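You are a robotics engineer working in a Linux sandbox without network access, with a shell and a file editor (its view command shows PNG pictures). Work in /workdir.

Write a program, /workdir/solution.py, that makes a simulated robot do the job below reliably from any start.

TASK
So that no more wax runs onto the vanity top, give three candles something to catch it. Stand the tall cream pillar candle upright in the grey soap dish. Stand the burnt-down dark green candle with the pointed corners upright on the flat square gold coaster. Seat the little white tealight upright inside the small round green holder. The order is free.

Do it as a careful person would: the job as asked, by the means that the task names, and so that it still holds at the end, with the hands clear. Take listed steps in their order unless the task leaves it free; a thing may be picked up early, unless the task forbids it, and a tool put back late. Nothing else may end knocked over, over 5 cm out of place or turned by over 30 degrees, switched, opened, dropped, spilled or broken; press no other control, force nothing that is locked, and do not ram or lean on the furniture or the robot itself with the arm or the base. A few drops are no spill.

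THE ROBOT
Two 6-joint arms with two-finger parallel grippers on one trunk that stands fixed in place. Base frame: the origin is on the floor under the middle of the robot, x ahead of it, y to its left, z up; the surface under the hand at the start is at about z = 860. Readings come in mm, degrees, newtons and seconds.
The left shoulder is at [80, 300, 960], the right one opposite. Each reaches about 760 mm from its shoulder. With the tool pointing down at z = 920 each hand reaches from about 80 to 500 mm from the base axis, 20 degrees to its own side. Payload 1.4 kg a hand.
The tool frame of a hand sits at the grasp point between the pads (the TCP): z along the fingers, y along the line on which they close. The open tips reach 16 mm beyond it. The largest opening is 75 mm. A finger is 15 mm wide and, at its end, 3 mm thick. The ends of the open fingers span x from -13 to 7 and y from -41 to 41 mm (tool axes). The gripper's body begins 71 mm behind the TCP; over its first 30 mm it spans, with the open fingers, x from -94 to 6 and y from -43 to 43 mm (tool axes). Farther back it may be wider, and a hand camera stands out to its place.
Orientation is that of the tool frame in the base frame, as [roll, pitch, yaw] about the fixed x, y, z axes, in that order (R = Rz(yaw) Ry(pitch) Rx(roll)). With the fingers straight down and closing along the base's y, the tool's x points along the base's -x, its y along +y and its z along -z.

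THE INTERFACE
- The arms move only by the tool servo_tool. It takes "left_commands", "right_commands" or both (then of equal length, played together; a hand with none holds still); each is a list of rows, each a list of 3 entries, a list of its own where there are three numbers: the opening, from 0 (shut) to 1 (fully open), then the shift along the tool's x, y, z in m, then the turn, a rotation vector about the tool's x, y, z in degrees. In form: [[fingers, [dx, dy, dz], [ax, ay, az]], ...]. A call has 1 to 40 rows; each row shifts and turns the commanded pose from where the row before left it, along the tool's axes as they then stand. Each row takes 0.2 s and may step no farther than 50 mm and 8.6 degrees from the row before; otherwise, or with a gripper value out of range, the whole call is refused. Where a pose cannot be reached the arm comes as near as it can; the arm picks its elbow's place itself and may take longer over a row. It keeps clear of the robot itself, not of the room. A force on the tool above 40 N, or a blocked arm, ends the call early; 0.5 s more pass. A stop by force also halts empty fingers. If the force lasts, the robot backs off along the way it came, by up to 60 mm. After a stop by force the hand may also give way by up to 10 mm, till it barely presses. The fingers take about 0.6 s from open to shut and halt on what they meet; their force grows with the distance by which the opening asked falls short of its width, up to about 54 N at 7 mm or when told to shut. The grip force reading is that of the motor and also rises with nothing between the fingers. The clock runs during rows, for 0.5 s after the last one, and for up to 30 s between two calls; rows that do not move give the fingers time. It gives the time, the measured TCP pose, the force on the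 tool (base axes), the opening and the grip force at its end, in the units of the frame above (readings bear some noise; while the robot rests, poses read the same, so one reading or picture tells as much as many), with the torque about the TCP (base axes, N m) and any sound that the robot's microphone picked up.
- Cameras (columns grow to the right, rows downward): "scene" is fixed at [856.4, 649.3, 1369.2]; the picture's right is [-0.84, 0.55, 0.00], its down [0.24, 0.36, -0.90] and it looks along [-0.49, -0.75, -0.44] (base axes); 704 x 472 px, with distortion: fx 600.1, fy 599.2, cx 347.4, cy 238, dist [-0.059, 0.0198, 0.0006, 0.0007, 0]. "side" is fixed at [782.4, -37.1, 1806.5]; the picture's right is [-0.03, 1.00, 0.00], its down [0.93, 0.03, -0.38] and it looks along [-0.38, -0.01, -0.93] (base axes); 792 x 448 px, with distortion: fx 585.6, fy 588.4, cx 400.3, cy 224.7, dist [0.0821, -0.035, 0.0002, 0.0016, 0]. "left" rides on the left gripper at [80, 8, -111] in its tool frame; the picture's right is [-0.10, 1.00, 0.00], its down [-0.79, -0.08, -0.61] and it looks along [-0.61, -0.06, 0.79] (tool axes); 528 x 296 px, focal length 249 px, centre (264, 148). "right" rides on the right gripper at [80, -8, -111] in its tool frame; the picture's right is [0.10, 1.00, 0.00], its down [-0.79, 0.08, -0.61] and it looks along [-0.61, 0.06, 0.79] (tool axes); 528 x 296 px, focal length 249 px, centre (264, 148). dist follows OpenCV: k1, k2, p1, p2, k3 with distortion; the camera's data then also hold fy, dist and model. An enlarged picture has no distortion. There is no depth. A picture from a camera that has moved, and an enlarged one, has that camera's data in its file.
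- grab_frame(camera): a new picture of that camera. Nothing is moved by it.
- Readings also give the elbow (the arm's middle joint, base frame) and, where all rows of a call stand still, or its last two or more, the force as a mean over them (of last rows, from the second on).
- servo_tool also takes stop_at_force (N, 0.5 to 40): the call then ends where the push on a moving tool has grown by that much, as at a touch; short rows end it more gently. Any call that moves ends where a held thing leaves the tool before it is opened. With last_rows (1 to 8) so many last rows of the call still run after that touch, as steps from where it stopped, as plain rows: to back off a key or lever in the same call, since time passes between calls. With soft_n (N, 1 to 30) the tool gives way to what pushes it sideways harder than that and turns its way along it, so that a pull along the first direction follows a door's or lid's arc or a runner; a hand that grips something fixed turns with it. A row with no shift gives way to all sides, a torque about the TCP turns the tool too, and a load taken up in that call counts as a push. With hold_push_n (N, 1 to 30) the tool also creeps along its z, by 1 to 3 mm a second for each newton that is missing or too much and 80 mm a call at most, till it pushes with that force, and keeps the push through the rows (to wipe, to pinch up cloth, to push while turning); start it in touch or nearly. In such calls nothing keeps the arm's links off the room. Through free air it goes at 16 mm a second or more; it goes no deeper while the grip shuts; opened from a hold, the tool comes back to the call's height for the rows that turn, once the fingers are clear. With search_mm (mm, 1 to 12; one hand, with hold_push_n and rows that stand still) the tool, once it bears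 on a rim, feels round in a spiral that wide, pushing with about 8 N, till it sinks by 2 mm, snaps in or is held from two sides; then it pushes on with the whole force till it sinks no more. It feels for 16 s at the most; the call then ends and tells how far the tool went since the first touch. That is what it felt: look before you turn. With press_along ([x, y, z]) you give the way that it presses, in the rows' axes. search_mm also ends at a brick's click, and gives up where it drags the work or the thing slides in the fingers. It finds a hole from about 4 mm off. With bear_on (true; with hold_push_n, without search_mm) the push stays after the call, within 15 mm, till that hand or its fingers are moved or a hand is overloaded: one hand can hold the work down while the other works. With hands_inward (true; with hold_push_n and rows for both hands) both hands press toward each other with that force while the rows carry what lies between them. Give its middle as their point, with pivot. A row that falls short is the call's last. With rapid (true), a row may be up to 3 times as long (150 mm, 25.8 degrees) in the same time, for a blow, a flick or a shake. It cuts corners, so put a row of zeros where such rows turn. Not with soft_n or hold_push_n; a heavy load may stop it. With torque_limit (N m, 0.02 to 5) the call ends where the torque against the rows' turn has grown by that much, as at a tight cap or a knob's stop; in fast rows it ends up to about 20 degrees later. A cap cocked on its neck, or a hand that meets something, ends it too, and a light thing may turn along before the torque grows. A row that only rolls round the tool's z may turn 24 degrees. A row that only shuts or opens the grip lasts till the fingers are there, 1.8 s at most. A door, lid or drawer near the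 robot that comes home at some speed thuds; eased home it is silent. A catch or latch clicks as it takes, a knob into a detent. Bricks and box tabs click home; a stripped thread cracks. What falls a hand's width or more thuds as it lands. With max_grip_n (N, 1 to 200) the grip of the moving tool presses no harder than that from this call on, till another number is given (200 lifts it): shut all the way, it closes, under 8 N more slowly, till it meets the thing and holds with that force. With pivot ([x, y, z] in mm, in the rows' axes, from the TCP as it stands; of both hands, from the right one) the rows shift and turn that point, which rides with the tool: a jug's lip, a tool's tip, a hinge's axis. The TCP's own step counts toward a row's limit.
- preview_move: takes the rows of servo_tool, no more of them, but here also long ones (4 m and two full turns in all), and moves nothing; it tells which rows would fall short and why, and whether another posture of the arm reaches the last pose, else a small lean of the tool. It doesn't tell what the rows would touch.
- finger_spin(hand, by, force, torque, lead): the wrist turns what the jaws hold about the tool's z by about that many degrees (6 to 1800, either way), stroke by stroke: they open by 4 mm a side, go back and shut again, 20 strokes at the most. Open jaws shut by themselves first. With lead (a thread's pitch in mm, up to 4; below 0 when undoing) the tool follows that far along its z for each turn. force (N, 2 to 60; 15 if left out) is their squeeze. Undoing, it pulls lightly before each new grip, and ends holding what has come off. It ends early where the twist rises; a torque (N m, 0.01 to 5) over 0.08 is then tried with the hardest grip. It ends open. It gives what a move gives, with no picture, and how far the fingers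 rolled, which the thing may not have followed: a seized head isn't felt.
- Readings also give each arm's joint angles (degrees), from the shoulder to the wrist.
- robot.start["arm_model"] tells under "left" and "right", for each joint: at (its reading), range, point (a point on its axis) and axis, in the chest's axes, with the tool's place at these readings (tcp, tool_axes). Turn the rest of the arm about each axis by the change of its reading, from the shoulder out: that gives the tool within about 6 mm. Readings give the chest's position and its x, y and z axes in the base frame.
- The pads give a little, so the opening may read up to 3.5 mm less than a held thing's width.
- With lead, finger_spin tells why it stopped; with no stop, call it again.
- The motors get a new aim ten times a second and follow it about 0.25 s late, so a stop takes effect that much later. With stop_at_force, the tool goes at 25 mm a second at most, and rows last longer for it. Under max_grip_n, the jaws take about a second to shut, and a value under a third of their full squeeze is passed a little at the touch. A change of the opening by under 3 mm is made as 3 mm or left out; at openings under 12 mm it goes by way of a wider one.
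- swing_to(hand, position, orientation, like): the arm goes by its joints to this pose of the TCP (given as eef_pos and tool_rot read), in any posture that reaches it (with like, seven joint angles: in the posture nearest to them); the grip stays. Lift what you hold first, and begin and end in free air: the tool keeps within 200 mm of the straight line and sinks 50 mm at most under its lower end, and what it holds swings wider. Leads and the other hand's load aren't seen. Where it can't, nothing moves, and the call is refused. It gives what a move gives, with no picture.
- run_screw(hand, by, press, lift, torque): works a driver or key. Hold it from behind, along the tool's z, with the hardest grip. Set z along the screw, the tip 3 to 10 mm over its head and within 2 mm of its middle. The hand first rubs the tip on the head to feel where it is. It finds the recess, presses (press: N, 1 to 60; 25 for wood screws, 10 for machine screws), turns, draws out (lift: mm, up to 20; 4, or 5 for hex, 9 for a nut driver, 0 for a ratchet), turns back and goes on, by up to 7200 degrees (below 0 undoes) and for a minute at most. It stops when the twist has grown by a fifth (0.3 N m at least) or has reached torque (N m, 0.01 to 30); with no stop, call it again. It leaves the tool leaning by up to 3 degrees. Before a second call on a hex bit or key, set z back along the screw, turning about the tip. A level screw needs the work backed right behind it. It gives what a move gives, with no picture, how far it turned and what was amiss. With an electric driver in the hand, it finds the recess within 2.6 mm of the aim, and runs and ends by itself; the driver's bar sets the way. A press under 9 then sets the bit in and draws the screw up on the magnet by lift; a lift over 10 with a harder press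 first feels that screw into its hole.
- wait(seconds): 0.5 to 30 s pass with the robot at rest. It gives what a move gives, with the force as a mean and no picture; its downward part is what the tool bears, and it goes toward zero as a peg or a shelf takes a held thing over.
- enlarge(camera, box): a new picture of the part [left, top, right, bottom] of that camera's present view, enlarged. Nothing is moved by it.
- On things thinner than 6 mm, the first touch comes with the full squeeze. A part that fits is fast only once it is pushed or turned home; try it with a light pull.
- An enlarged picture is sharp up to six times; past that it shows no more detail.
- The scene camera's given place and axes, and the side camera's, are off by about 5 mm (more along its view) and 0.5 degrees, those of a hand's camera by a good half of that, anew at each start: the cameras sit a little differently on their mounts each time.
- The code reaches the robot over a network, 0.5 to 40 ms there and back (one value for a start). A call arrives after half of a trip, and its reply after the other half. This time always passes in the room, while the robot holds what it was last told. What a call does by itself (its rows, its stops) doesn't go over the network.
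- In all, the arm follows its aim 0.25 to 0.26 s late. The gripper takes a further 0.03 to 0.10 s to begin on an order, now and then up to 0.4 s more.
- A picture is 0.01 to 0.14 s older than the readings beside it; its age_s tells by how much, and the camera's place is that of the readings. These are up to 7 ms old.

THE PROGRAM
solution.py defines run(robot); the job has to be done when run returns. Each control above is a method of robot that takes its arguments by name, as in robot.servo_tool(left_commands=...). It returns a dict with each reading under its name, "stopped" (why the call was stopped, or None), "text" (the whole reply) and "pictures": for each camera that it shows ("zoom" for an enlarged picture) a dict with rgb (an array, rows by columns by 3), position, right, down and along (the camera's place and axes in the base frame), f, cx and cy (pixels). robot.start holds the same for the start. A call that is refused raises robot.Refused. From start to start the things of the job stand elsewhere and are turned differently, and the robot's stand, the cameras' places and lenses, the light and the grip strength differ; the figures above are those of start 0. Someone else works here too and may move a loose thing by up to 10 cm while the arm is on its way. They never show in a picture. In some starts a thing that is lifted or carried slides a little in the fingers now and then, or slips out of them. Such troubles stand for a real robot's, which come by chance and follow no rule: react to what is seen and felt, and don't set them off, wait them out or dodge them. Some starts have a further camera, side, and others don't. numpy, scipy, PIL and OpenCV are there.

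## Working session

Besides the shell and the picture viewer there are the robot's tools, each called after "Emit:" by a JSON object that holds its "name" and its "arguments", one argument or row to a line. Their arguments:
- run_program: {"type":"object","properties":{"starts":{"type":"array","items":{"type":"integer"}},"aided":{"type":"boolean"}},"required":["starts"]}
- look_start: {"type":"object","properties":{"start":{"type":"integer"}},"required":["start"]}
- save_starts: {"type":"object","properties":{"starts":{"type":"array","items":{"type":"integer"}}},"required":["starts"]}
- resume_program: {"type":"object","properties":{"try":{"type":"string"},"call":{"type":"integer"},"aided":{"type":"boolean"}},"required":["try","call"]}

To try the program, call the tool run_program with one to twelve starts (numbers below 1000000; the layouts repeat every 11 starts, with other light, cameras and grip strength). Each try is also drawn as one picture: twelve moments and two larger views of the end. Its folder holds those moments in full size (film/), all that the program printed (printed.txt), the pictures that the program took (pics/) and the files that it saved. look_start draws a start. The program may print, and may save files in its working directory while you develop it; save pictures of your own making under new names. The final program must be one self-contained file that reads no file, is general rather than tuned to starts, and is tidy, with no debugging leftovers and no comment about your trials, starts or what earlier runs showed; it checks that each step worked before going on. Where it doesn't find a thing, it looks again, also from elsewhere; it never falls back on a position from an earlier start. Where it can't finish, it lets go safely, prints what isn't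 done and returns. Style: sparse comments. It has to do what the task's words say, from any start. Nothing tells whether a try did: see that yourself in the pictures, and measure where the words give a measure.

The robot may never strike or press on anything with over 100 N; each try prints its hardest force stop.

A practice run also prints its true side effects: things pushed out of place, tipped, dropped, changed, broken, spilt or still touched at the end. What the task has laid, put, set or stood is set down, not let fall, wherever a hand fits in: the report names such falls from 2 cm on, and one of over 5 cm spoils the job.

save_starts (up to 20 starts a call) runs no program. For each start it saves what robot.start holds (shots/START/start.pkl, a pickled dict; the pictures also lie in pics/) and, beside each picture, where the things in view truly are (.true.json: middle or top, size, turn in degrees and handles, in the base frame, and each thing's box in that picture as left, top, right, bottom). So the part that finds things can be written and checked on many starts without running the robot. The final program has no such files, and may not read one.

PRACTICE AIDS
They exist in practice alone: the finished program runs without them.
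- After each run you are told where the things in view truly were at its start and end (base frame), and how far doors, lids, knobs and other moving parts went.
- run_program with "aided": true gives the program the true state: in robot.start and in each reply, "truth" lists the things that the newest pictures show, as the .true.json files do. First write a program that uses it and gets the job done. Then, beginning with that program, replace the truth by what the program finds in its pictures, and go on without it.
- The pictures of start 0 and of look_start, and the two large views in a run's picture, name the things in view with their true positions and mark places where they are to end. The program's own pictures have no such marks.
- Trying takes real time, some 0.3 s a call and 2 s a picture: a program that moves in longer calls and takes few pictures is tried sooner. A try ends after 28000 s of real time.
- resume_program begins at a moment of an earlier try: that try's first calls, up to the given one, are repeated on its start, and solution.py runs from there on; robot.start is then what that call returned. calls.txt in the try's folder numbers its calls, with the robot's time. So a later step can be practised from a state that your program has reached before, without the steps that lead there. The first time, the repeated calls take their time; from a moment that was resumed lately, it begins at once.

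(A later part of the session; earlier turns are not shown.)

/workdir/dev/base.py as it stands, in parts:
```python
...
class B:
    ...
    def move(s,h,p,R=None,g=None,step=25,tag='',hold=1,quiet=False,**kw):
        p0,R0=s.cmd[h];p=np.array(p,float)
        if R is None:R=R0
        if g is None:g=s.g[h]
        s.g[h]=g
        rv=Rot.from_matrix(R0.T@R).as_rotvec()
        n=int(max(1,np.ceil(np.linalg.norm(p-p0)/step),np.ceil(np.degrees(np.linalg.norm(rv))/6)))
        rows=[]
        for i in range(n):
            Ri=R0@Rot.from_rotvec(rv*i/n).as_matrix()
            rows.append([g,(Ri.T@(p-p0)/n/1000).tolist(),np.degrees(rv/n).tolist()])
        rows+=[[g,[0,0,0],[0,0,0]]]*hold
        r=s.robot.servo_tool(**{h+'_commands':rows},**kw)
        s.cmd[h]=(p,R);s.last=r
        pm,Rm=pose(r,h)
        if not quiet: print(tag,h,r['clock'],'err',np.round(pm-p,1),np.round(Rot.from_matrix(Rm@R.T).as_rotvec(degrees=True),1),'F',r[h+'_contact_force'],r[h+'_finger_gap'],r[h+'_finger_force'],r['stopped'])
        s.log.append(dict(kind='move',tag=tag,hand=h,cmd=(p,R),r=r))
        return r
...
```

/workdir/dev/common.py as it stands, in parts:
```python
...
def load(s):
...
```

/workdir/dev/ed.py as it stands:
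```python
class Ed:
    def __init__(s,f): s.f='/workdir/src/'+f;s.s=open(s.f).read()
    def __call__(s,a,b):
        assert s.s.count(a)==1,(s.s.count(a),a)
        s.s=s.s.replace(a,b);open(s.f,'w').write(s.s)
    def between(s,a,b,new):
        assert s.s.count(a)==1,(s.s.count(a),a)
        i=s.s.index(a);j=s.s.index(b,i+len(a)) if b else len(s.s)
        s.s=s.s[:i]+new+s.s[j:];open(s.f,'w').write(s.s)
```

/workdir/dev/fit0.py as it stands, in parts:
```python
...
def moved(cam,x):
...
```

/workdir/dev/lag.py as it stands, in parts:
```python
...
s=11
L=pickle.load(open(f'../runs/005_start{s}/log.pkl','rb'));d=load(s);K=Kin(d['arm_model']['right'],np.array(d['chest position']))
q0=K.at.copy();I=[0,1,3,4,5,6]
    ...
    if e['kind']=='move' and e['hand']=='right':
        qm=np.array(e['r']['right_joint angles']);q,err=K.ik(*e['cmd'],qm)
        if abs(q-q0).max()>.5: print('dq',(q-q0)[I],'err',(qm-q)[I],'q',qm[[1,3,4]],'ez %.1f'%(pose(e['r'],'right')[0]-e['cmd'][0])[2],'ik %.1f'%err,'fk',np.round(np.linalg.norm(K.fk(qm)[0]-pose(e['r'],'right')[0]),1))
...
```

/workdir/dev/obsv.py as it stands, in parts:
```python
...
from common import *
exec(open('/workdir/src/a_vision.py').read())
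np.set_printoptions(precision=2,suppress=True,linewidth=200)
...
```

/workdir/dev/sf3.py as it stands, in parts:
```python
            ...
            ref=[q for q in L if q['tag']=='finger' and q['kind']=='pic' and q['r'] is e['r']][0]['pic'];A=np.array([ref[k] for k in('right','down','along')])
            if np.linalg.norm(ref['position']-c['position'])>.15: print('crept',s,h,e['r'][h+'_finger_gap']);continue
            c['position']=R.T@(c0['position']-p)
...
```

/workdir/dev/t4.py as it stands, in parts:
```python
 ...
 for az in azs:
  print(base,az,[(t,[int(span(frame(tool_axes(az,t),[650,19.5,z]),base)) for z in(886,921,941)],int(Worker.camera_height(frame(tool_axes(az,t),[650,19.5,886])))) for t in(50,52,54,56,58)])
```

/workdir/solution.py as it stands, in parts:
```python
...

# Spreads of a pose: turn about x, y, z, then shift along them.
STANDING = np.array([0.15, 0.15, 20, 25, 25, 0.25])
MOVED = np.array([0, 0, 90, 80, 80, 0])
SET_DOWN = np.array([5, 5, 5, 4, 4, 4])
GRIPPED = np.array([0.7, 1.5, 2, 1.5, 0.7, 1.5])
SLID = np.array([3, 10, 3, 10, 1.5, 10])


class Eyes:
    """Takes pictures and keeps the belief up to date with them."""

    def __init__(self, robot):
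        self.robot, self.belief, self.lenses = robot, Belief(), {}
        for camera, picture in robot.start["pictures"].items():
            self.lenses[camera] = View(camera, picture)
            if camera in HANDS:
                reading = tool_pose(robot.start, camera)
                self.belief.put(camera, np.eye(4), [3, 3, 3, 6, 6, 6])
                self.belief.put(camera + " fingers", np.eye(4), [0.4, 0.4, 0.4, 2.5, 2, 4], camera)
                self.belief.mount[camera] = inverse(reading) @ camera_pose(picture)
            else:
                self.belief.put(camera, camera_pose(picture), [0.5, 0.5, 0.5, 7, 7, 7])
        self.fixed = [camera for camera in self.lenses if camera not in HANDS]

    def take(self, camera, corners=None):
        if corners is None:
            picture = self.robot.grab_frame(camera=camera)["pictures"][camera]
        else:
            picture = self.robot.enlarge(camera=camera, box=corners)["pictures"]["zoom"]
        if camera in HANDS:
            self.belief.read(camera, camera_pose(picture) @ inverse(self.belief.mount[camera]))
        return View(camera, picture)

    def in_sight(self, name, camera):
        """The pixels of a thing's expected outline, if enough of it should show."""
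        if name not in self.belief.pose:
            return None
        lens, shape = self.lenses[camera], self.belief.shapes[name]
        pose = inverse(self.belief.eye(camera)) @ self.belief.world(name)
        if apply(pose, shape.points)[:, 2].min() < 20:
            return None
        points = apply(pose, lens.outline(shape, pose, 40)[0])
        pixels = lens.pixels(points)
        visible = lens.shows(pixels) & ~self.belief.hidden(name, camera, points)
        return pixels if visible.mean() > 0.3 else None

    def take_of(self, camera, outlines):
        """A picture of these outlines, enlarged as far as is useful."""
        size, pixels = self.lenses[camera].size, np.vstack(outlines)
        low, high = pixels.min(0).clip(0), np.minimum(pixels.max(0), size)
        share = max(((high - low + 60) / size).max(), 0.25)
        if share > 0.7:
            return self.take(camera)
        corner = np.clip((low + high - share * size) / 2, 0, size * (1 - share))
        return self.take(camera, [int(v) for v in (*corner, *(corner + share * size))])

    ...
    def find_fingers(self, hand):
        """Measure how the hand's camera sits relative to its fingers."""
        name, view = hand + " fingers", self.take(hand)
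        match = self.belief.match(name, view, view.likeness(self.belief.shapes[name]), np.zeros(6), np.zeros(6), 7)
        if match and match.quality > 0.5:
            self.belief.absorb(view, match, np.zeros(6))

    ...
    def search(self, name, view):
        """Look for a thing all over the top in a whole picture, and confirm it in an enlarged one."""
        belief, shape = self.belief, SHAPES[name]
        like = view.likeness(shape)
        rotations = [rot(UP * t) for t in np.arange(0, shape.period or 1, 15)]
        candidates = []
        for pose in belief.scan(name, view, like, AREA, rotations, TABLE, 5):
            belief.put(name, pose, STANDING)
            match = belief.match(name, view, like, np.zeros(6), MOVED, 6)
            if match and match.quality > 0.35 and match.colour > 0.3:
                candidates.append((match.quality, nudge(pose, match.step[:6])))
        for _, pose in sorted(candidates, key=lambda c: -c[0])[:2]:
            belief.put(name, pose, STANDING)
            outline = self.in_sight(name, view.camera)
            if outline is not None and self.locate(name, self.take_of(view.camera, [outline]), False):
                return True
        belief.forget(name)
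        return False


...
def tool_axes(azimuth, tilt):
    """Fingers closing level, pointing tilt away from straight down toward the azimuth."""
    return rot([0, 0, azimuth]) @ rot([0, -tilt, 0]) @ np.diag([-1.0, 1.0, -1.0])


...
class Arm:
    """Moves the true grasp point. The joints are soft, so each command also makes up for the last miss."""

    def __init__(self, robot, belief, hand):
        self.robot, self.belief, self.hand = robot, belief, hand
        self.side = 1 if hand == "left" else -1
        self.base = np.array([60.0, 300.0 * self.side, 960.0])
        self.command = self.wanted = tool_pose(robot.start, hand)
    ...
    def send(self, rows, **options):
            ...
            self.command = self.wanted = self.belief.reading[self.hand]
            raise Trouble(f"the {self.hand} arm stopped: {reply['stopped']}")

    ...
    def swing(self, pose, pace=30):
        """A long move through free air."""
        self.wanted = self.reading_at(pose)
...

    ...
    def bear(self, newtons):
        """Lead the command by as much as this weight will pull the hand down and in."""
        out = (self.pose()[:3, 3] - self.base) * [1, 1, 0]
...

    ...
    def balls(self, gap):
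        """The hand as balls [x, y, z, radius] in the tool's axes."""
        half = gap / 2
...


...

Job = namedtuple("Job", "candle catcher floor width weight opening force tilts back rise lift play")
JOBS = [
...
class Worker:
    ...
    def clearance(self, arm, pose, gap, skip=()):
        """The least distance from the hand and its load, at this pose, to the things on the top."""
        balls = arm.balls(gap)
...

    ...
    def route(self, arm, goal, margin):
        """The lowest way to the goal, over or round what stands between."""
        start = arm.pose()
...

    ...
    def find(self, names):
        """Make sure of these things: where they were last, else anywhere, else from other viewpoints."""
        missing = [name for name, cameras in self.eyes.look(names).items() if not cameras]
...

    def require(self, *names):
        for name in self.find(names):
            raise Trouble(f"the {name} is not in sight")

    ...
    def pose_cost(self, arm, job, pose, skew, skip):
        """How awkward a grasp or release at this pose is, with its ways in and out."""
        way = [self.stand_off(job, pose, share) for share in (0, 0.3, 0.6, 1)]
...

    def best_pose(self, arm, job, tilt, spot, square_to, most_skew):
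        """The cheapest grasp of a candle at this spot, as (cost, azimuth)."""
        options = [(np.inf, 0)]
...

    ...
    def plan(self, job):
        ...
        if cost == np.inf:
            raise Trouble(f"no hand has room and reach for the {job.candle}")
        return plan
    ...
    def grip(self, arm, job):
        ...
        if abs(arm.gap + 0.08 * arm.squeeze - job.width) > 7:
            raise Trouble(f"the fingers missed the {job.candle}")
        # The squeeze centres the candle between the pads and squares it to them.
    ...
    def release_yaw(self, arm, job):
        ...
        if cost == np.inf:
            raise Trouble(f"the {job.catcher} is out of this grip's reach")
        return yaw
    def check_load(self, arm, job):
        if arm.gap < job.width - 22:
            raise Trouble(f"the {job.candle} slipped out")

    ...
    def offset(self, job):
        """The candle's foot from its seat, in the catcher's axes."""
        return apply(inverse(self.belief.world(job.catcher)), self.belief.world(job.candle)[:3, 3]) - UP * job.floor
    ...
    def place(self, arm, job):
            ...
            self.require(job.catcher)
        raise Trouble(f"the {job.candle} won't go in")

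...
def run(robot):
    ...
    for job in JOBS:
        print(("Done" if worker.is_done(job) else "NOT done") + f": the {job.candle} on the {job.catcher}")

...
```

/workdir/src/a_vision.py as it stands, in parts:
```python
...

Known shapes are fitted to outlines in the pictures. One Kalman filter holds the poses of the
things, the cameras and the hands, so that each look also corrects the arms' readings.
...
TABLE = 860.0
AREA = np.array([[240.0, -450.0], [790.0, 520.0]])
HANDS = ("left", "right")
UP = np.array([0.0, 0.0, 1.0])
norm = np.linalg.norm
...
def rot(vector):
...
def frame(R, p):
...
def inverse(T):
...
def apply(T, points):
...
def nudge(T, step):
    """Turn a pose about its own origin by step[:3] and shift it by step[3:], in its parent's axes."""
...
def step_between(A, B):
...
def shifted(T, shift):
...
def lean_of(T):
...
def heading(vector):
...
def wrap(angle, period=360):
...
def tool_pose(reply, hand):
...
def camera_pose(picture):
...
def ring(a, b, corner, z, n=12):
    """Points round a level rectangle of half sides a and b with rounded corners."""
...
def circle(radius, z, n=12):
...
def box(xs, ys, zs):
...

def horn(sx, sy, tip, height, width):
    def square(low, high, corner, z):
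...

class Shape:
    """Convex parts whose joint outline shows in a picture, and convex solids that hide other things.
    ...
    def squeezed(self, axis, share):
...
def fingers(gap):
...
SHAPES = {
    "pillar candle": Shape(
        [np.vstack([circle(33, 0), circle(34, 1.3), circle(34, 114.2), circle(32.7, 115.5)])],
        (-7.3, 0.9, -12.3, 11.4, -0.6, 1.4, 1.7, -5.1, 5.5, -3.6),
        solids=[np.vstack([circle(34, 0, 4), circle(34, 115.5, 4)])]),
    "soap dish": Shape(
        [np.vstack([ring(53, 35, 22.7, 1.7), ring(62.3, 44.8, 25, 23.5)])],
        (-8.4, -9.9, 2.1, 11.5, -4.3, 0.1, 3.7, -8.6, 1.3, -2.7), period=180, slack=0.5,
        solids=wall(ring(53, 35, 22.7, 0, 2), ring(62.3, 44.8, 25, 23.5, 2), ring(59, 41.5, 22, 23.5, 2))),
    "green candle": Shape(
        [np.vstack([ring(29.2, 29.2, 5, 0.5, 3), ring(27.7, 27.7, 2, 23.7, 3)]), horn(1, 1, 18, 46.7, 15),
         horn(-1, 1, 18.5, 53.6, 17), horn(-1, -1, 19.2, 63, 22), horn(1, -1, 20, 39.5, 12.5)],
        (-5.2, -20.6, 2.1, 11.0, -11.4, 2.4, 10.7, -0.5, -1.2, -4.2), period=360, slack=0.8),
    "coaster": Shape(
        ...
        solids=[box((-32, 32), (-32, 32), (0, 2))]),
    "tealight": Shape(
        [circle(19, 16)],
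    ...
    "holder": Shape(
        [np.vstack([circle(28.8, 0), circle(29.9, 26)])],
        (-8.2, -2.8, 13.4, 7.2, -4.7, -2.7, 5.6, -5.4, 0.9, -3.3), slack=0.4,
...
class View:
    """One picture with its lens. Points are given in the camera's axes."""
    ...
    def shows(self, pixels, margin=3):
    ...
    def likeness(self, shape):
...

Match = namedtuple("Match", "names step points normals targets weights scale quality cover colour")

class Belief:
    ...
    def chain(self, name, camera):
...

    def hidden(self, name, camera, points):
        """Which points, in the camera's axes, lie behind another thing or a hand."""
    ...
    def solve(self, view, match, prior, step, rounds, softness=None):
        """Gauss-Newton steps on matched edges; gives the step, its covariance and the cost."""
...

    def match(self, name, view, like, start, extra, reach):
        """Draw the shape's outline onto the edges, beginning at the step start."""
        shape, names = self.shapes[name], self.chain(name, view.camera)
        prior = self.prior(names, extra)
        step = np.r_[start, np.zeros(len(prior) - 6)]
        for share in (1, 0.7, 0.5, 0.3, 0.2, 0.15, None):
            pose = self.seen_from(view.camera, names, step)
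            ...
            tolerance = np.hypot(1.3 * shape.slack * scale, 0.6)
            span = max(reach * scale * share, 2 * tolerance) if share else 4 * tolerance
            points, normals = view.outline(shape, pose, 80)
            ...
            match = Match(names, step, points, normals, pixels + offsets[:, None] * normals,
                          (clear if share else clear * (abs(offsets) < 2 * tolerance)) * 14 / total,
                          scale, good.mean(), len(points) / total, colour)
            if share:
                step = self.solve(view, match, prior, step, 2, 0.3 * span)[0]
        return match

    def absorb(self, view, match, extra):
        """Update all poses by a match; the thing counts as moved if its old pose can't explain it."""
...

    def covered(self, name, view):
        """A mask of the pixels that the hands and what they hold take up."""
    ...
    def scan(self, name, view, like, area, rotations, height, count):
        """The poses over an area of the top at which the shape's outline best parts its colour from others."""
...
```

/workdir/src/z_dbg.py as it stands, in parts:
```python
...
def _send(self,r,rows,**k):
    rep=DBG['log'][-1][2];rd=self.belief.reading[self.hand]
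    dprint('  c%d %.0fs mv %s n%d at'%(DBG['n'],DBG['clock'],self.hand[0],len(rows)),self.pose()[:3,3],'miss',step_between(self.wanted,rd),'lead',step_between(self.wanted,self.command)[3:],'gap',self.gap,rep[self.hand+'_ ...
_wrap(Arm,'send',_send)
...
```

View /tmp/a.png

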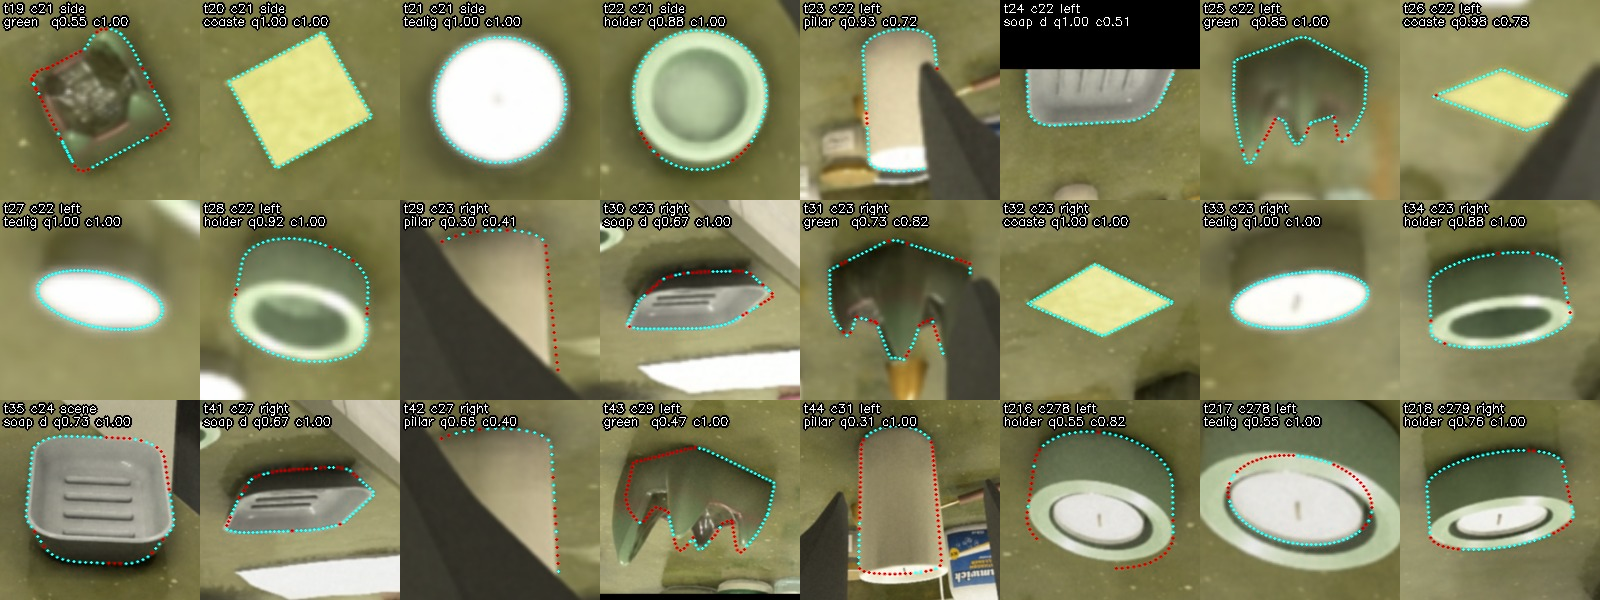

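```bash
cd /workdir/dev; cp -r ../src ../src_v1; python - <<'E'
from ed import Ed
r=Ed('a_vision.py')
r.between('def horn(','class Shape:','''def burnt_candle():
    """A square body with wax run down one face and a pointed horn at each corner."""
    parts = [np.vstack([ring(29.2, 29, 6, 0.6, 3), ring(29.4, 29.1, 6, 12, 3), ring(27.3, 27.6, 1.8, 24.2, 3)]),
             np.vstack([box((-9.3, 13.9), (-31.7,), (0.6, 12.5)), box((-9.3, 13.9), (-27,), (0.6, 22.5))])]
    for sides, foot, waist, radius, tip, height in (((1, 1), (12, 18.1), (20.7, 18.7), 6.6, (20.3, 18.2), 46.2),
                                                    ((-1, 1), (16.7, 13), (19.3, 19.9), 6.5, (18.5, 18.2), 53.7),
                                                    ((-1, -1), (22.6, 19.1), (19.6, 18.1), 8, (19, 18.4), 62.9),
                                                    ((1, -1), (10.8, 13.1), (20.3, 19.9), 3.9, (21.5, 20), 40.1)):
        half = np.array(foot) / 2
        parts.append(np.vstack([ring(*half, 2, 23.7, 2) + [*(27.7 - half), 0],
                                circle(radius, (23.7 + height) / 2, 2) + [*waist, 0],
                                circle(2.2, height - 2, 2) + [*tip, 0],
                                circle(0.8, height, 2) + [*tip, 0]]) * [*sides, 1])
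    return [part + [0, 1.3, 0] for part in parts]


''')
r('[np.vstack([circle(33, 0), circle(34, 1.3), circle(34, 114.2), circle(32.7, 115.5)])]','[np.vstack([circle(33.2, 0), circle(34.1, 1), circle(34.1, 114.1), circle(33, 115.3)])]')
r('[np.vstack([ring(53, 35, 22.7, 1.7), ring(62.3, 44.8, 25, 23.5)])]','[np.vstack([ring(53.9, 36.5, 24.5, 2.6), ring(59.3, 40.8, 25, 14), ring(62.2, 44.6, 25, 23.4)])]')
r('''        [np.vstack([ring(29.2, 29.2, 5, 0.5, 3), ring(27.7, 27.7, 2, 23.7, 3)]), horn(1, 1, 18, 46.7, 15),
         horn(-1, 1, 18.5, 53.6, 17), horn(-1, -1, 19.2, 63, 22), horn(1, -1, 20, 39.5, 12.5)],
''','''        burnt_candle(),
''')
r('period=360, slack=0.8)','period=360, slack=0.7)')
r('[np.vstack([circle(28.8, 0), circle(29.9, 26)])]','[np.vstack([circle(28.5, 1.4), circle(29, 2.4), circle(30, 26)])]')
r.between('Match = namedtuple','    def hidden(','''# Spreads of a pose: turn about x, y, z, then shift along them.
STANDING = np.array([0.15, 0.15, 20, 25, 25, 0.25])
MOVED = np.array([0, 0, 90, 80, 80, 0])
SET_DOWN = np.array([4, 4, 6, 10, 10, 3])
GRIPPED = np.array([0.7, 1.5, 2, 1.5, 0.7, 1.5])
SLID = np.array([3, 10, 3, 10, 1.5, 10])
ASTRAY = np.array([1.5, 1.5, 1.5, 8, 8, 8])
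BLUR = np.array([0.3, 0.3, 0.4, 0.3, 0.3, 0.3])
NONE = np.zeros(6)

Match = namedtuple("Match", "names step points normals targets weights scale quality cover colour")


class Belief:
    """Poses with one joint covariance. A hand's pose is the error of its reading, in the tool's axes."""

    def __init__(self, names):
        self.slot = {name: 6 * k + np.arange(6) for k, name in enumerate(names)}
        self.cov = np.zeros((6 * len(names),) * 2)
        self.pose, self.parent, self.reading, self.slopes, self.mount = {}, {}, {}, {}, {}
        self.shapes = dict(SHAPES)

    def put(self, name, pose, spread, parent=None):
        self.cov[self.slot[name], :] = self.cov[:, self.slot[name]] = 0
        self.pose[name], self.parent[name] = pose, parent
        self.loosen(name, spread)

    def loosen(self, name, spread):
        self.cov[self.slot[name], self.slot[name]] += np.square(spread)

    def read(self, hand, pose, slopes):
        """Take in a hand's reading; slopes tell how errors of its six joints displace the tool there."""
        step = step_between(self.reading.get(hand, pose), pose)
        change, joints = slopes - self.slopes.get(hand, 0), hand + " joints"
        spread = np.eye(len(self.cov))
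        spread[np.ix_(self.slot[hand], self.slot[joints])] = change
        self.cov = spread @ self.cov @ spread.T
        self.pose[hand] = nudge(self.pose[hand], change @ step_between(np.eye(4), self.pose[joints]))
        self.loosen(hand, np.sqrt(norm(step[:3]) / 30 + norm(step[3:]) / 200) * np.repeat([0.5, 2.0], 3))
        self.reading[hand], self.slopes[hand] = pose, slopes

    def world(self, name, steps=None):
        pose = self.pose[name]
        if steps and name in steps:
            step = steps[name].copy()
            if name in SHAPES and not SHAPES[name].period:
                step[:3] -= pose[:3, 2] * (step[:3] @ pose[:3, 2])
            pose = nudge(pose, step)
        if name in self.reading:
            return self.reading[name] @ pose
        return self.world(self.parent[name], steps) @ pose if self.parent[name] else pose

    def eye(self, camera, steps=None):
        return self.world(camera, steps) @ self.mount.get(camera, np.eye(4))

    def seen_from(self, camera, names, step=NONE):
        """The pose of names[0] in the camera's axes, once the names are nudged by step."""
        steps = dict(zip(names, step.reshape(-1, 6)))
        return inverse(self.eye(camera, steps)) @ self.world(names[0], steps)

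    def prior(self, names, loose, spread):
        """The covariance of these poses as one picture shows them, with one of them loosened."""
        index = np.concatenate([self.slot[name] for name in names])
        more = [np.square(spread) * (name == loose) + np.square(BLUR) * (name == names[0]) for name in names]
        return self.cov[np.ix_(index, index)] + np.diag(np.concatenate(more))

''')
r('''    def match(self, name, view, like, start, extra, reach):
        """Draw the shape's outline onto the edges, beginning at the step start."""
        shape, names = self.shapes[name], self.chain(name, view.camera)
        prior = self.prior(names, extra)
''','''    def match(self, name, view, like, start, freedom):
        """Draw the shape's outline onto the edges, beginning at the step start."""
        shape = self.shapes[name]
        names = list(dict.fromkeys(filter(None, (name, self.parent[name], view.camera))))
        prior = self.prior(names, name, freedom)
''')
r('for share in (1, 0.7, 0.5, 0.3, 0.2, 0.15, None):','for reach in (6, 4.2, 3, 1.8, 1.2, 0.9, None):')
r('span = max(reach * scale * share, 2 * tolerance) if share else 4 * tolerance','span = max(reach * scale, 2 * tolerance) if reach else 4 * tolerance')
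r('(clear if share else clear','(clear if reach else clear')
r('''            if share:
                step = self.solve''','''            if reach:
                step = self.solve''')
r.between('    def absorb(','    def covered(','''    def explain(self, view, match):
        """What to loosen so that a match fits: nothing, a hand's pose, or the thing's."""
        name = match.names[0]
        options = [(0, None, NONE), (25, name, SLID if self.parent[name] else MOVED)]
        options += [(10, hand, ASTRAY) for hand in HANDS if hand in match.names]
        costs = [odds + self.solve(view, match, self.prior(match.names, loose, spread), match.step, 5, 1e3)[2]
                 for odds, loose, spread in options]
        return options[np.argmin(costs)][1:]

    def absorb(self, view, match, loose=None, spread=NONE):
        prior = self.prior(match.names, loose, spread)
        step = self.solve(view, match, prior, match.step, 5, 1e3)[0]
        step, cov, _ = self.solve(view, match, prior, step, 2)
        if loose:
            self.loosen(loose, spread)
        gain = self.cov[:, np.concatenate([self.slot[name] for name in match.names])] @ np.linalg.inv(prior)
        self.cov = self.cov - gain @ (prior - cov) @ gain.T
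        self.cov = (self.cov + self.cov.T) / 2
        change = gain @ step
        self.pose = {name: nudge(pose, change[self.slot[name]]) for name, pose in self.pose.items()}

''')
E
cat > ../src/b_robot.py <<'E'


class Eyes:
    """Takes pictures and keeps the belief up to date with them."""

    def __init__(self, robot):
        pictures = robot.start["pictures"]
        self.robot = robot
        self.lenses = {camera: View(camera, picture) for camera, picture in pictures.items()}
        self.fixed = [camera for camera in pictures if camera not in HANDS]
        self.belief = Belief([*SHAPES, *self.fixed, *(h + part for h in HANDS for part in ("", " fingers", " joints"))])
        for camera in self.fixed:
            self.belief.put(camera, camera_pose(pictures[camera]), [0.5, 0.5, 0.5, 7, 7, 7])
        for hand in HANDS:
            self.belief.put(hand, np.eye(4), [1, 1, 1, 4, 4, 4])
            self.belief.put(hand + " joints", np.eye(4), [1, 1, 1, 2, 2, 2])
            self.belief.put(hand + " fingers", np.eye(4), [0.4, 0.4, 0.4, 2.5, 2, 4], hand)
            self.belief.mount[hand] = inverse(tool_pose(robot.start, hand)) @ camera_pose(pictures[hand])

    def take(self, camera, corners=None):
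        if corners is None:
            picture = self.robot.grab_frame(camera=camera)["pictures"][camera]
        else:
            picture = self.robot.enlarge(camera=camera, box=corners)["pictures"]["zoom"]
        if camera in HANDS:
            self.belief.reading[camera] = camera_pose(picture) @ inverse(self.belief.mount[camera])
        return View(camera, picture)

    def distance(self, name, camera):
        return norm(self.belief.seen_from(camera, [name])[:3, 3])

    def in_sight(self, name, camera):
        """The pixels of a thing's expected outline, if enough of it should show."""
        lens, shape, pose = self.lenses[camera], self.belief.shapes[name], self.belief.seen_from(camera, [name])
        if apply(pose, shape.points)[:, 2].min() < 20:
            return None
        points = apply(pose, lens.outline(shape, pose, 40)[0])
        pixels = lens.pixels(points)
        visible = lens.shows(pixels) & ~self.belief.hidden(name, camera, points)
        return pixels if visible.mean() > 0.35 else None

    def take_of(self, camera, outlines):
        """A picture of these outlines, enlarged as far as is useful."""
        size, pixels = self.lenses[camera].size, np.vstack(outlines)
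        low, high = pixels.min(0).clip(0), np.minimum(pixels.max(0), size)
        share = max(((high - low + 60) / size).max(), 0.25)
        if share > 0.7:
            return self.take(camera)
        corner = np.clip((low + high - share * size) / 2, 0, size * (1 - share))
        return self.take(camera, [int(v) for v in (*corner, *(corner + share * size))])

    def best_match(self, name, view, expected):
        belief, shape = self.belief, self.belief.shapes[name]
        pose, parent, like = belief.pose[name], belief.parent[name], view.likeness(shape)
        freedom = SLID if parent else MOVED + 0.7 * ASTRAY * (view.camera in HANDS)

        def match_from(start):
            match = belief.match(name, view, like, start, freedom)
            # Edges alone will do for a thing where it is expected, as it may lie in shadow.
            if match and not (expected and norm(match.step[3:6]) < 4):
                return match._replace(quality=match.quality * min(1, match.colour / 0.5))
            return match

        def merit(match):
            change = norm(match.step[:3]) / 400 + norm(match.step[3:6]) / 400
            return match.quality * min(1, match.cover + 0.5) - min(change, 0.1)

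        best = match_from(NONE)
        if best and best.quality > 0.8:
            return best
        if parent:
            down = -belief.world(parent)[2, :3]
            starts = [np.r_[0, 0, 0, down * depth] for depth in (-6, 8, 16, 26)]
        else:
            turns = sorted(np.arange(-shape.period / 2, shape.period / 2, 15), key=abs) or [0]
            poses = belief.scan(name, view, like, pose[:2, 3] + [[-55], [55]],
                                [rot(UP * t) @ pose[:3, :3] for t in turns], pose[2, 3], 2 + shape.period // 120)
            starts = [step_between(pose, other) for other in poses]
        return max(filter(None, [best, *map(match_from, starts)]), key=merit, default=None)

    def locate(self, name, view, expected=True):
        match = self.best_match(name, view, expected)
        if not match or match.quality < 0.55 or match.quality * match.cover < 0.25:
            return False
        loose, spread = self.belief.explain(view, match)
        # It takes a clear match to overturn what was believed.
        if (loose or not expected) and (match.quality < 0.68 or match.quality * match.cover < 0.35):
            return False
        self.belief.absorb(view, match, loose, spread)
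        return True

    def find_fingers(self, hand):
        """Measure how the hand's camera sits relative to its fingers."""
        name, view = hand + " fingers", self.take(hand)
        match = self.belief.match(name, view, view.likeness(self.belief.shapes[name]), NONE, NONE)
        if match and match.quality > 0.5:
            self.belief.absorb(view, match)

    def look(self, names, cameras=None):
        """Update these things from the cameras that should see them; gives those that were seen."""
        names, seen = [name for name in names if name in self.belief.pose], set()
        for name in names:
            self.belief.loosen(name, 0.1 * SLID if self.belief.parent[name] else 0.005 * MOVED)
        for camera in cameras or [*self.fixed, *HANDS]:
            near = sorted((self.distance(name, camera), name) for name in names)
            outlines = {name: self.in_sight(name, camera) for distance, name in near
                        if camera in self.fixed or distance < (450 if name in seen else 700)}
            outlines = {name: pixels for name, pixels in outlines.items() if pixels is not None}
            if outlines:
                view = self.take_of(camera, list(outlines.values()))
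                seen.update(name for name in outlines if self.locate(name, view))
        return seen

    def search(self, name, view):
        """Look for a thing all over the top in a whole picture, and confirm it in an enlarged one."""
        belief, shape = self.belief, SHAPES[name]
        before = dict(belief.pose), belief.cov.copy()
        like = view.likeness(shape)
        rotations = [rot(UP * t) for t in np.arange(0, shape.period or 1, 15)]
        candidates = []
        for pose in belief.scan(name, view, like, AREA, rotations, TABLE, 5):
            belief.put(name, pose, STANDING)
            match = belief.match(name, view, like, NONE, MOVED)
            if match and match.quality > 0.35 and match.colour > 0.3:
                candidates.append((match.quality, nudge(pose, match.step[:6])))
        for _, pose in sorted(candidates, key=lambda c: -c[0])[:2]:
            belief.put(name, pose, STANDING)
            outline = self.in_sight(name, view.camera)
            if outline is not None and self.locate(name, self.take_of(view.camera, [outline]), False):
                return True
        belief.pose, belief.cov = before
        return False


# ---------------------------------------------------------------- arms

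class Trouble(Exception):
    pass


def tool_axes(azimuth, tilt):
    """Fingers closing level, pointing tilt away from straight down toward the azimuth."""
    return rot([0, 0, azimuth]) @ rot([0, -tilt, 0]) @ np.diag([-1.0, 1.0, -1.0])


def upright(point, yaw):
    return frame(rot(UP * yaw), point)


def drawn_back(pose, back, up):
    ahead = np.cross(pose[:3, 1], UP)
    return shifted(pose, up * UP - back * ahead / norm(ahead))


def between(A, B, share):
    return nudge(A, share * step_between(A, B))


def legs(A, B, length):
    count = int(norm(B[:3, 3] - A[:3, 3]) / length) + 1
    return [between(A, B, (k + 1) / count) for k in range(count)]


class Arm:
    """Moves the true grasp point. The joints are soft, so each command also makes up for the last miss."""

    def __init__(self, robot, belief, hand):
        self.robot, self.belief, self.hand = robot, belief, hand
        self.model = {key: np.array(value) for key, value in robot.start["arm_model"][hand].items()}
        self.side = 1 if hand == "left" else -1
        self.base = np.array([60.0, 300.0 * self.side, 960.0])
        self.command = self.wanted = tool_pose(robot.start, hand)
        self.opening, self.load = 1.0, None
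        self.note(robot.start)

    def slopes(self, angles):
        """How the tool turns and shifts, in its own axes, for a degree of each driven joint."""
        model, link, hinges = self.model, np.eye(4), []
        for point, axis, turn in zip(model["point"], model["axis"], angles - model["at"]):
            hinges.append((apply(link, point), link[:3, :3] @ axis))
            link = link @ frame(rot(axis * turn), point - rot(axis * turn) @ point)
        tool = link @ frame(model["tool_axes"].T, model["tcp"])
        R, tcp = tool[:3, :3], tool[:3, 3]
        return np.array([np.r_[axis @ R, np.radians(np.cross(axis, tcp - point)) @ R]
                         for point, axis in hinges[:2] + hinges[3:]]).T

    def note(self, reply):
        self.gap, self.squeeze = reply[self.hand + "_finger_gap"], reply[self.hand + "_finger_force"]
        self.belief.read(self.hand, tool_pose(reply, self.hand), self.slopes(reply[self.hand + "_joint angles"]))
        self.belief.shapes[self.hand + " fingers"] = fingers(max(self.gap, 0))

    def pose(self):
        return self.belief.world(self.hand + " fingers")

    def reading_at(self, pose):
        return pose @ inverse(self.belief.pose[self.hand] @ self.belief.pose[self.hand + " fingers"])

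    def azimuth_to(self, point):
        return heading(point - self.base)

    def reaches(self, pose):
        pose = self.reading_at(pose)
        wrist = apply(pose, np.array([-43.3, 0, -166.4])) - self.base
        out = np.r_[wrist[:2], 0] / norm(wrist[:2])
        pitch = np.arctan2(pose[:3, 2] @ out, -pose[2, 2])
        ahead, above = norm(wrist[:2]) - 20 - 74 * np.sin(pitch), wrist[2] + 74 * np.cos(pitch)
        span = np.hypot(ahead, above)
        if not 150 < span < 504 or abs(wrap(heading(pose[:3, 1]) - 90 - heading(out))) > 85:
            return False
        forearm = np.arctan2(above, ahead) - np.arccos((252.2 ** 2 + span ** 2 - 264 ** 2) / (2 * 252.2 * span))
        return abs(np.degrees(forearm - pitch) + 76) < 83

    def send(self, rows, command, **options):
        lag = step_between(self.belief.reading[self.hand], self.command)
        reply = self.robot.servo_tool(**{self.hand + "_commands": rows}, **options)
        self.note(reply)
        self.command = command
        if reply["stopped"]:
            self.command = self.wanted = self.belief.reading[self.hand]
            raise Trouble(f"the {self.hand} arm stopped: {reply['stopped']}")
        if "out of reach" in reply["text"]:
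            # The robot has cut the command short, and goes on from there.
            self.wanted = self.belief.reading[self.hand]
            self.command = nudge(self.wanted, lag)

    def drive(self, command, pace):
        for end in legs(self.command, command, 30 * pace):
            step = step_between(self.command, end)
            count = min(int(max(norm(step[3:]) / pace, norm(step[:3]) / min(6, pace / 2))) + 1, 40)
            axes = [between(self.command, end, k / count)[:3, :3] for k in range(count)]
            self.send([[self.opening, (step[3:] @ R / count / 1000).tolist(), (step[:3] @ R / count).tolist()]
                       for R in axes], end)

    def move(self, pose, pace):
        wanted = self.reading_at(pose)
        lead = step_between(self.wanted, self.command) + 0.6 * step_between(self.belief.reading[self.hand], self.wanted)
        self.wanted = wanted
        self.drive(nudge(wanted, lead.clip([-5, -5, -5, -20, -20, -22], [5, 5, 5, 20, 20, 45])), pace)

    def swing(self, pose):
        """A long move through free air."""
        self.wanted = self.reading_at(pose)
        self.drive(self.wanted, 30)

    def follow(self, pose, pace, leg=40):
        for end in legs(self.pose(), pose, leg):
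            self.move(end, pace)

    def bear(self, newtons):
        """Lead the command by as much as this weight will pull the hand down and in."""
        out = (self.pose()[:3, 3] - self.base) * [1, 1, 0]
        lever, out = norm(out), out / norm(out)
        sag = newtons * (lever / 550) ** 2 * np.r_[0.7 * np.cross(out, UP), 2.6 * out + 6 * UP]
        self.belief.loosen(self.hand, abs(newtons) * np.repeat([0.25, 0.6], 3))
        self.drive(nudge(self.command, sag), 6)

    def settle(self, pose, level, vertical, tries=6):
        for _ in range(tries):
            miss = step_between(self.pose(), pose)
            if norm(miss[3:5]) < level and abs(miss[5]) < vertical and norm(miss[:3]) < max(1, level / 2):
                return True
            self.move(pose, 4)
        return False

    def set_gap(self, gap, **options):
        self.opening = gap / 75
        self.send([[self.opening, [0, 0, 0], [0, 0, 0]]] * 3, self.command, **options)

    def balls(self, gap):
        """The hand as balls [x, y, z, radius] in the tool's axes."""
        half = gap / 2
        points = np.vstack([box((-6, 7), (-half - 3, half + 3), (16,)),
                            box((-25, 7), (-half - 7, half + 7), (-11,)),
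                            box((-50, 7), (-half - 16, half + 16), (-33,)),
                            box((-80, -37, 6), (-half - 26, half + 26), (-55,)),
                            box((-94, -44, 6), (-60, -30, 0, 30, 60), (-71, -101, -150))])
        camera = np.array([[80, 8 * self.side, -111, 18], [45, 4 * self.side, -111, 10]])
        return np.vstack([np.c_[points, np.zeros(len(points))], camera])


# ---------------------------------------------------------------- the job

Job = namedtuple("Job", "candle catcher floor width weight opening force tilts back rise lift play")
JOBS = [
    Job("pillar candle", "soap dish", floor=9, width=68, weight=3.7, opening=75, force=200, tilts=range(33, 62, 3),
        back=80, rise=15, lift=60, play=(18, 7)),
    Job("green candle", "coaster", floor=2, width=61, weight=0.9, opening=75, force=40, tilts=range(30, 57, 2),
        back=60, rise=55, lift=36, play=(6, 6)),
    Job("tealight", "holder", floor=8, width=38, weight=0.2, opening=58, force=15, tilts=range(15, 52, 3),
        back=25, rise=55, lift=45, play=(5, 5)),
]


class Worker:
    def __init__(self, robot):
        self.eyes = Eyes(robot)
        self.belief = self.eyes.belief
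        self.arms = [Arm(robot, self.belief, hand) for hand in HANDS]
        self.troubles = (Trouble, robot.Refused)
        self.lost = set(SHAPES)

    def place_of(self, name):
        return self.belief.world(name)[:3, 3]

    def yaw_of(self, name):
        return heading(self.belief.world(name)[:3, 0])

    # ---- room to move

    def clearance(self, arm, pose, gap, skip=()):
        """The least distance from the hand and its load, at this pose, to the things on the top."""
        balls = arm.balls(gap)
        if arm.load:
            points = apply(self.grip_of(arm), SHAPES[arm.load].points)
            balls = np.vstack([balls, np.c_[points, np.zeros(len(points))]])
        points, least = apply(pose, balls[:, :3]), np.inf
        for name, shape in SHAPES.items():
            if name in self.belief.pose and name != arm.load and name not in skip:
                x, y, z = apply(inverse(self.belief.world(name)), points).T
                apart = np.hypot((np.hypot(x, y) - shape.radius).clip(0), (z - shape.height).clip(0))
                least = min(least, (apart - balls[:, 3]).min())
        return least

    @staticmethod
    def camera_height(pose):
        return apply(pose, np.array([80, 0, -111]))[2] - 15 - TABLE

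    def route(self, arm, goal, margin):
        """The lowest way to the goal, over or round what stands between."""
        start = arm.pose()
        across = np.cross(UP, goal[:3, 3] - start[:3, 3])
        across /= norm(across) + 1e-9
        options = itertools.product(range(0, 200, 10), (0, 45, -45, 90, -90) if arm.load else (0,))
        best, most = [goal], -np.inf
        for lift, detour in sorted(options, key=lambda o: o[0] + abs(o[1]) / 4):
            level = min(start[2, 3], goal[2, 3]) + lift
            a, b = (shifted(end, UP * max(0, level - end[2, 3])) for end in (start, goal))
            way = [a, shifted(between(a, b, 0.5), across * detour), b] if detour else [a, b]
            poses = [between(p, q, t) for p, q in zip(way, way[1:]) for t in np.linspace(0, 1, 16)]
            if all(arm.reaches(pose) for pose in poses[1:]):
                room = min(self.clearance(arm, pose, arm.gap) for pose in poses)
                if room > most + 0.5:
                    best, most = way + [goal], room
                if room > margin:
                    break
        return [q for p, q in zip([start] + best, best) if norm(step_between(p, q)) > 1]

    def travel(self, arm, goal):
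        for pose in self.route(arm, goal, 35):
            arm.swing(pose)

    def park(self, arm, azimuth=30, x=300, y=330, tilt=35):
        self.travel(arm, frame(tool_axes(-arm.side * azimuth, tilt), [x, arm.side * y, TABLE + 210]))

    # ---- finding things

    def prepare(self):
        for arm in self.arms:
            arm.swing(shifted(arm.pose(), [-20, 0, 130]))
            self.park(arm)
            self.eyes.find_fingers(arm.hand)

    def search(self, cameras):
        for camera in cameras:
            if self.lost:
                view = self.eyes.take(camera)
                self.lost -= {name for name in SHAPES if name in self.lost and self.eyes.search(name, view)}

    def find(self, names, tour=False):
        """Make sure of these things: where they were last, else anywhere, else from other viewpoints."""
        missing = set(names) - self.eyes.look(names)
        self.lost = set(missing)
        self.search([*self.eyes.fixed, *HANDS])
        # A catcher that shows nowhere else is still under its candle.
        self.lost -= {job.catcher for job in JOBS if self.is_over(job, 15)}
        viewpoints = ((0, 300, 300, 20), (50, 380, 250, 40), (10, 420, 130, 35), (30, 250, 250, 10))
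        for viewpoint, arm in itertools.product(viewpoints, self.arms):
            if tour and self.lost:
                self.park(arm, *viewpoint)
                self.lost -= self.eyes.look(list(SHAPES), [*self.eyes.fixed, arm.hand])
                self.search([arm.hand, *self.eyes.fixed])
                self.park(arm)
        self.eyes.look([name for name in names if name in missing - self.lost])

    def require(self, *names):
        for name in self.lost.intersection(names):
            raise Trouble(f"the {name} is not in sight")

    # ---- planning

    @staticmethod
    def grasp_pose(job, azimuth, tilt, spot):
        R = tool_axes(azimuth, tilt)
        if job.candle == "tealight":
            # The tips can't follow it into the holder, so they take it by its upper half.
            on_axis, lowest = R @ [1, 0, 16], R @ [6.7, 0, 16]
            return frame(R, spot + [-on_axis[0], -on_axis[1], 7 - lowest[2]])
        if job.candle == "green candle":
            return drawn_back(frame(R, spot), 5, 26)
        return frame(R, spot + UP * 75)

    @staticmethod
    def stand_off(job, pose, share=1.0):
        return drawn_back(pose, share * job.back, share * job.rise)

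    def skew(self, job, yaw, name):
        """How far from square to the named thing this yaw is, where that matters."""
        return abs(wrap(yaw - self.yaw_of(name), 90)) if SHAPES[job.candle].period else 0

    def pose_cost(self, arm, job, pose, skip):
        """How awkward a grasp or release at this pose is, with its ways in and out."""
        way = [self.stand_off(job, pose, share) for share in (0, 0.3, 0.6, 1)]
        if self.camera_height(pose) < 7 or not all(arm.reaches(p) for p in way + [drawn_back(pose, 12, job.lift)]):
            return np.inf
        room = min(self.clearance(arm, p, job.opening, skip) for p in way)
        twist = wrap(heading(pose[:3, 1]) - 90 - arm.azimuth_to(pose[:3, 3]))
        return np.inf if room < 4 else 1.5 * max(0, 25 - room) + 0.15 * abs(twist)

    def best_pose(self, arm, job, tilt, spot, square_to, most_skew):
        """The cheapest grasp of a candle at this spot, as (cost, azimuth)."""
        options = [(np.inf, 0)]
        for azimuth in arm.azimuth_to(spot) + np.arange(-72, 73, 3):
            skew = self.skew(job, azimuth, square_to)
            if skew <= most_skew:
                pose = self.grasp_pose(job, azimuth, tilt, spot)
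                options.append((self.pose_cost(arm, job, pose, (job.candle, square_to)) + 0.8 * skew, azimuth))
        return min(options)

    def seat(self, job):
        return self.place_of(job.catcher) + UP * job.floor

    def plan(self, job):
        """The arm, azimuth and tilt that serve best for both taking and setting down."""
        options = []
        for arm, tilt in itertools.product(self.arms, job.tilts):
            taking, azimuth = self.best_pose(arm, job, tilt, self.place_of(job.candle), job.candle, 12)
            if taking < np.inf:
                # A little less tilt should do as well, since the readings are not yet exact.
                putting = [self.best_pose(arm, job, t, self.seat(job), job.catcher, 30)[0] for t in (tilt, tilt - 3)]
                options.append((taking + putting[0] + tilt + 15 * (putting[1] == np.inf), arm, azimuth, tilt))
        cost, *plan = min(options, key=lambda o: o[0], default=[np.inf])
        if cost == np.inf:
            raise Trouble(f"no hand has room and reach for the {job.candle}")
        return plan

    # ---- picking

    def approach(self, arm, job, azimuth, tilt):
        """Bring the open fingers round the candle, looking again at each stage."""
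        planned = self.belief.world(job.candle)

        def grasp(cameras):
            seen = self.eyes.look([job.candle], cameras) or self.eyes.look([job.candle])
            change = step_between(planned, self.belief.world(job.candle))
            if not seen or norm(change[3:5]) > 20 or self.skew(job, heading(planned[:3, 0]), job.candle) > 8:
                raise Trouble(f"the {job.candle} is no longer where it was")
            return self.grasp_pose(job, azimuth, tilt, self.place_of(job.candle))

        self.travel(arm, shifted(self.stand_off(job, self.grasp_pose(job, azimuth, tilt, planned[:3, 3])), UP * 15))
        self.eyes.look(list(SHAPES), [*self.eyes.fixed, arm.hand])
        arm.set_gap(job.opening)
        for share in (1, 0.55, 0):
            pose = grasp([arm.hand])
            if self.clearance(arm, self.stand_off(job, pose, share), job.opening, (job.candle,)) < 2:
                raise Trouble(f"something is in the way to the {job.candle}")
            arm.follow(self.stand_off(job, pose, share), 8, 25)
            arm.settle(self.stand_off(job, pose, share), 1.2, 3)
        arm.settle(grasp([arm.hand]), 1.5, 2, 10)

    def grip_of(self, arm):
        return inverse(arm.pose()) @ self.belief.world(arm.load)

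    def grip(self, arm, job):
        arm.set_gap(0, max_grip_n=job.force)
        if abs(arm.gap + 0.08 * arm.squeeze - job.width) > 7:
            raise Trouble(f"the fingers missed the {job.candle}")
        arm.load = job.candle
        # The squeeze centres the candle between the pads and squares it to them.
        held = self.grip_of(arm)
        if SHAPES[job.candle].period:
            held = held @ upright(NONE[:3], wrap(heading(held[1, :3]), 90))
        held[1, 3] = 0
        self.belief.put(job.candle, self.belief.pose[arm.hand + " fingers"] @ held, GRIPPED, arm.hand)
        self.belief.shapes[job.candle] = SHAPES[job.candle].squeezed(held[1, :3], 0.066 * arm.squeeze / job.width)
        self.eyes.look([job.candle], [arm.hand])

    @staticmethod
    def holds(arm, job):
        return arm.gap > job.width - 22 and arm.squeeze > 3

    def watch(self, arm, job, names=(), cameras=None):
        """Check by feel and sight how the load sits in the fingers; gives what was seen."""
        if not self.holds(arm, job):
            raise Trouble(f"the {job.candle} slipped out")
        return self.eyes.look([*names, job.candle], cameras)

    def lift(self, arm, job):
        held, lifted = self.grip_of(arm), drawn_back(arm.pose(), 10, 24)
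        arm.bear(job.weight)
        arm.follow(lifted, 5, 14)
        arm.settle(lifted, 4, 5)
        self.watch(arm, job, [job.catcher])
        if norm(self.grip_of(arm)[:3, 3] - held[:3, 3]) > SHAPES[job.candle].height / 6 + 3:
            raise Trouble(f"the {job.candle} slid in the fingers")

    # ---- placing

    def hand_for(self, arm, pose):
        """The hand's pose that gives its load this one."""
        return pose @ inverse(self.grip_of(arm))

    def release_yaw(self, arm, job):
        now, options = self.yaw_of(job.candle), []
        for yaw in now + np.arange(-120, 121, 2):
            cost = self.pose_cost(arm, job, self.hand_for(arm, upright(self.seat(job), yaw)), (job.catcher,))
            options.append((cost + 0.8 * self.skew(job, yaw, job.catcher) + 0.03 * abs(yaw - now), yaw))
        cost, yaw = min(options)
        if cost == np.inf:
            raise Trouble(f"the {job.catcher} is out of this grip's reach")
        return yaw

    def carry(self, arm, job, goal):
        """Take the candle to this pose, making up for any sliding on the way."""
        way = [pose @ self.grip_of(arm) for pose in [arm.pose(), *self.route(arm, self.hand_for(arm, goal), 13)]]
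        for a, b in zip(way, way[1:]):
            for pose in legs(a, b, 40):
                arm.move(self.hand_for(arm, pose), 12)
                self.watch(arm, job, [job.catcher], [arm.hand])
                arm.settle(self.hand_for(arm, pose), 8, 6)

    def offset(self, job):
        """The candle's foot from its seat, in the catcher's axes."""
        return apply(inverse(self.belief.world(job.catcher)), self.place_of(job.candle)) - UP * job.floor

    def is_over(self, job, reach):
        return {job.candle, job.catcher} <= set(self.belief.pose) and norm(self.offset(job)[:2]) < reach

    def confirm_catcher(self, arm, job):
        if job.catcher not in self.watch(arm, job, [job.catcher]):
            self.find([job.catcher])
            self.require(job.catcher)

    def line_up(self, arm, job, yaw):
        """Centre the candle just over the catcher's rim; False if the catcher was moved."""
        over = UP * (SHAPES[job.catcher].height - job.floor + 8)
        tolerance = 0.8 if job.candle == "tealight" else 1.3
        for _ in range(5):
            self.confirm_catcher(arm, job)
            x, y, z = self.offset(job) - over
            if np.hypot(x, y) > 25:
                return False
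            if np.hypot(x, y) < tolerance and abs(z) < 4 and lean_of(self.belief.world(job.candle)) < 2:
                break
            arm.settle(self.hand_for(arm, upright(self.seat(job) + over, yaw)), 0.6 * tolerance, 2.5)
        return True

    def lower(self, arm, pose):
        """Lower the load to this pose, or until it bears on something near it."""
        goal = self.hand_for(arm, pose)
        arm.follow(shifted(goal, UP * 3), 3, 8)
        for _ in range(6):
            if arm.pose()[2, 3] < goal[2, 3] + 0.7:
                break
            arm.move(goal, 2)

    def place(self, arm, job):
        rim = SHAPES[job.catcher].height
        for _ in range(5):
            yaw = self.release_yaw(arm, job)
            self.carry(arm, job, upright(self.seat(job) + UP * (max(rim, 10) - job.floor + 15), yaw))
            if not self.line_up(arm, job, yaw):
                continue
            depth = -2.0
            if job.candle == "tealight":
                tips = apply(arm.pose(), np.array([6.7, 0, 16]))[2] - self.place_of(job.candle)[2]
                depth = max(0, rim + 1 - tips - job.floor)
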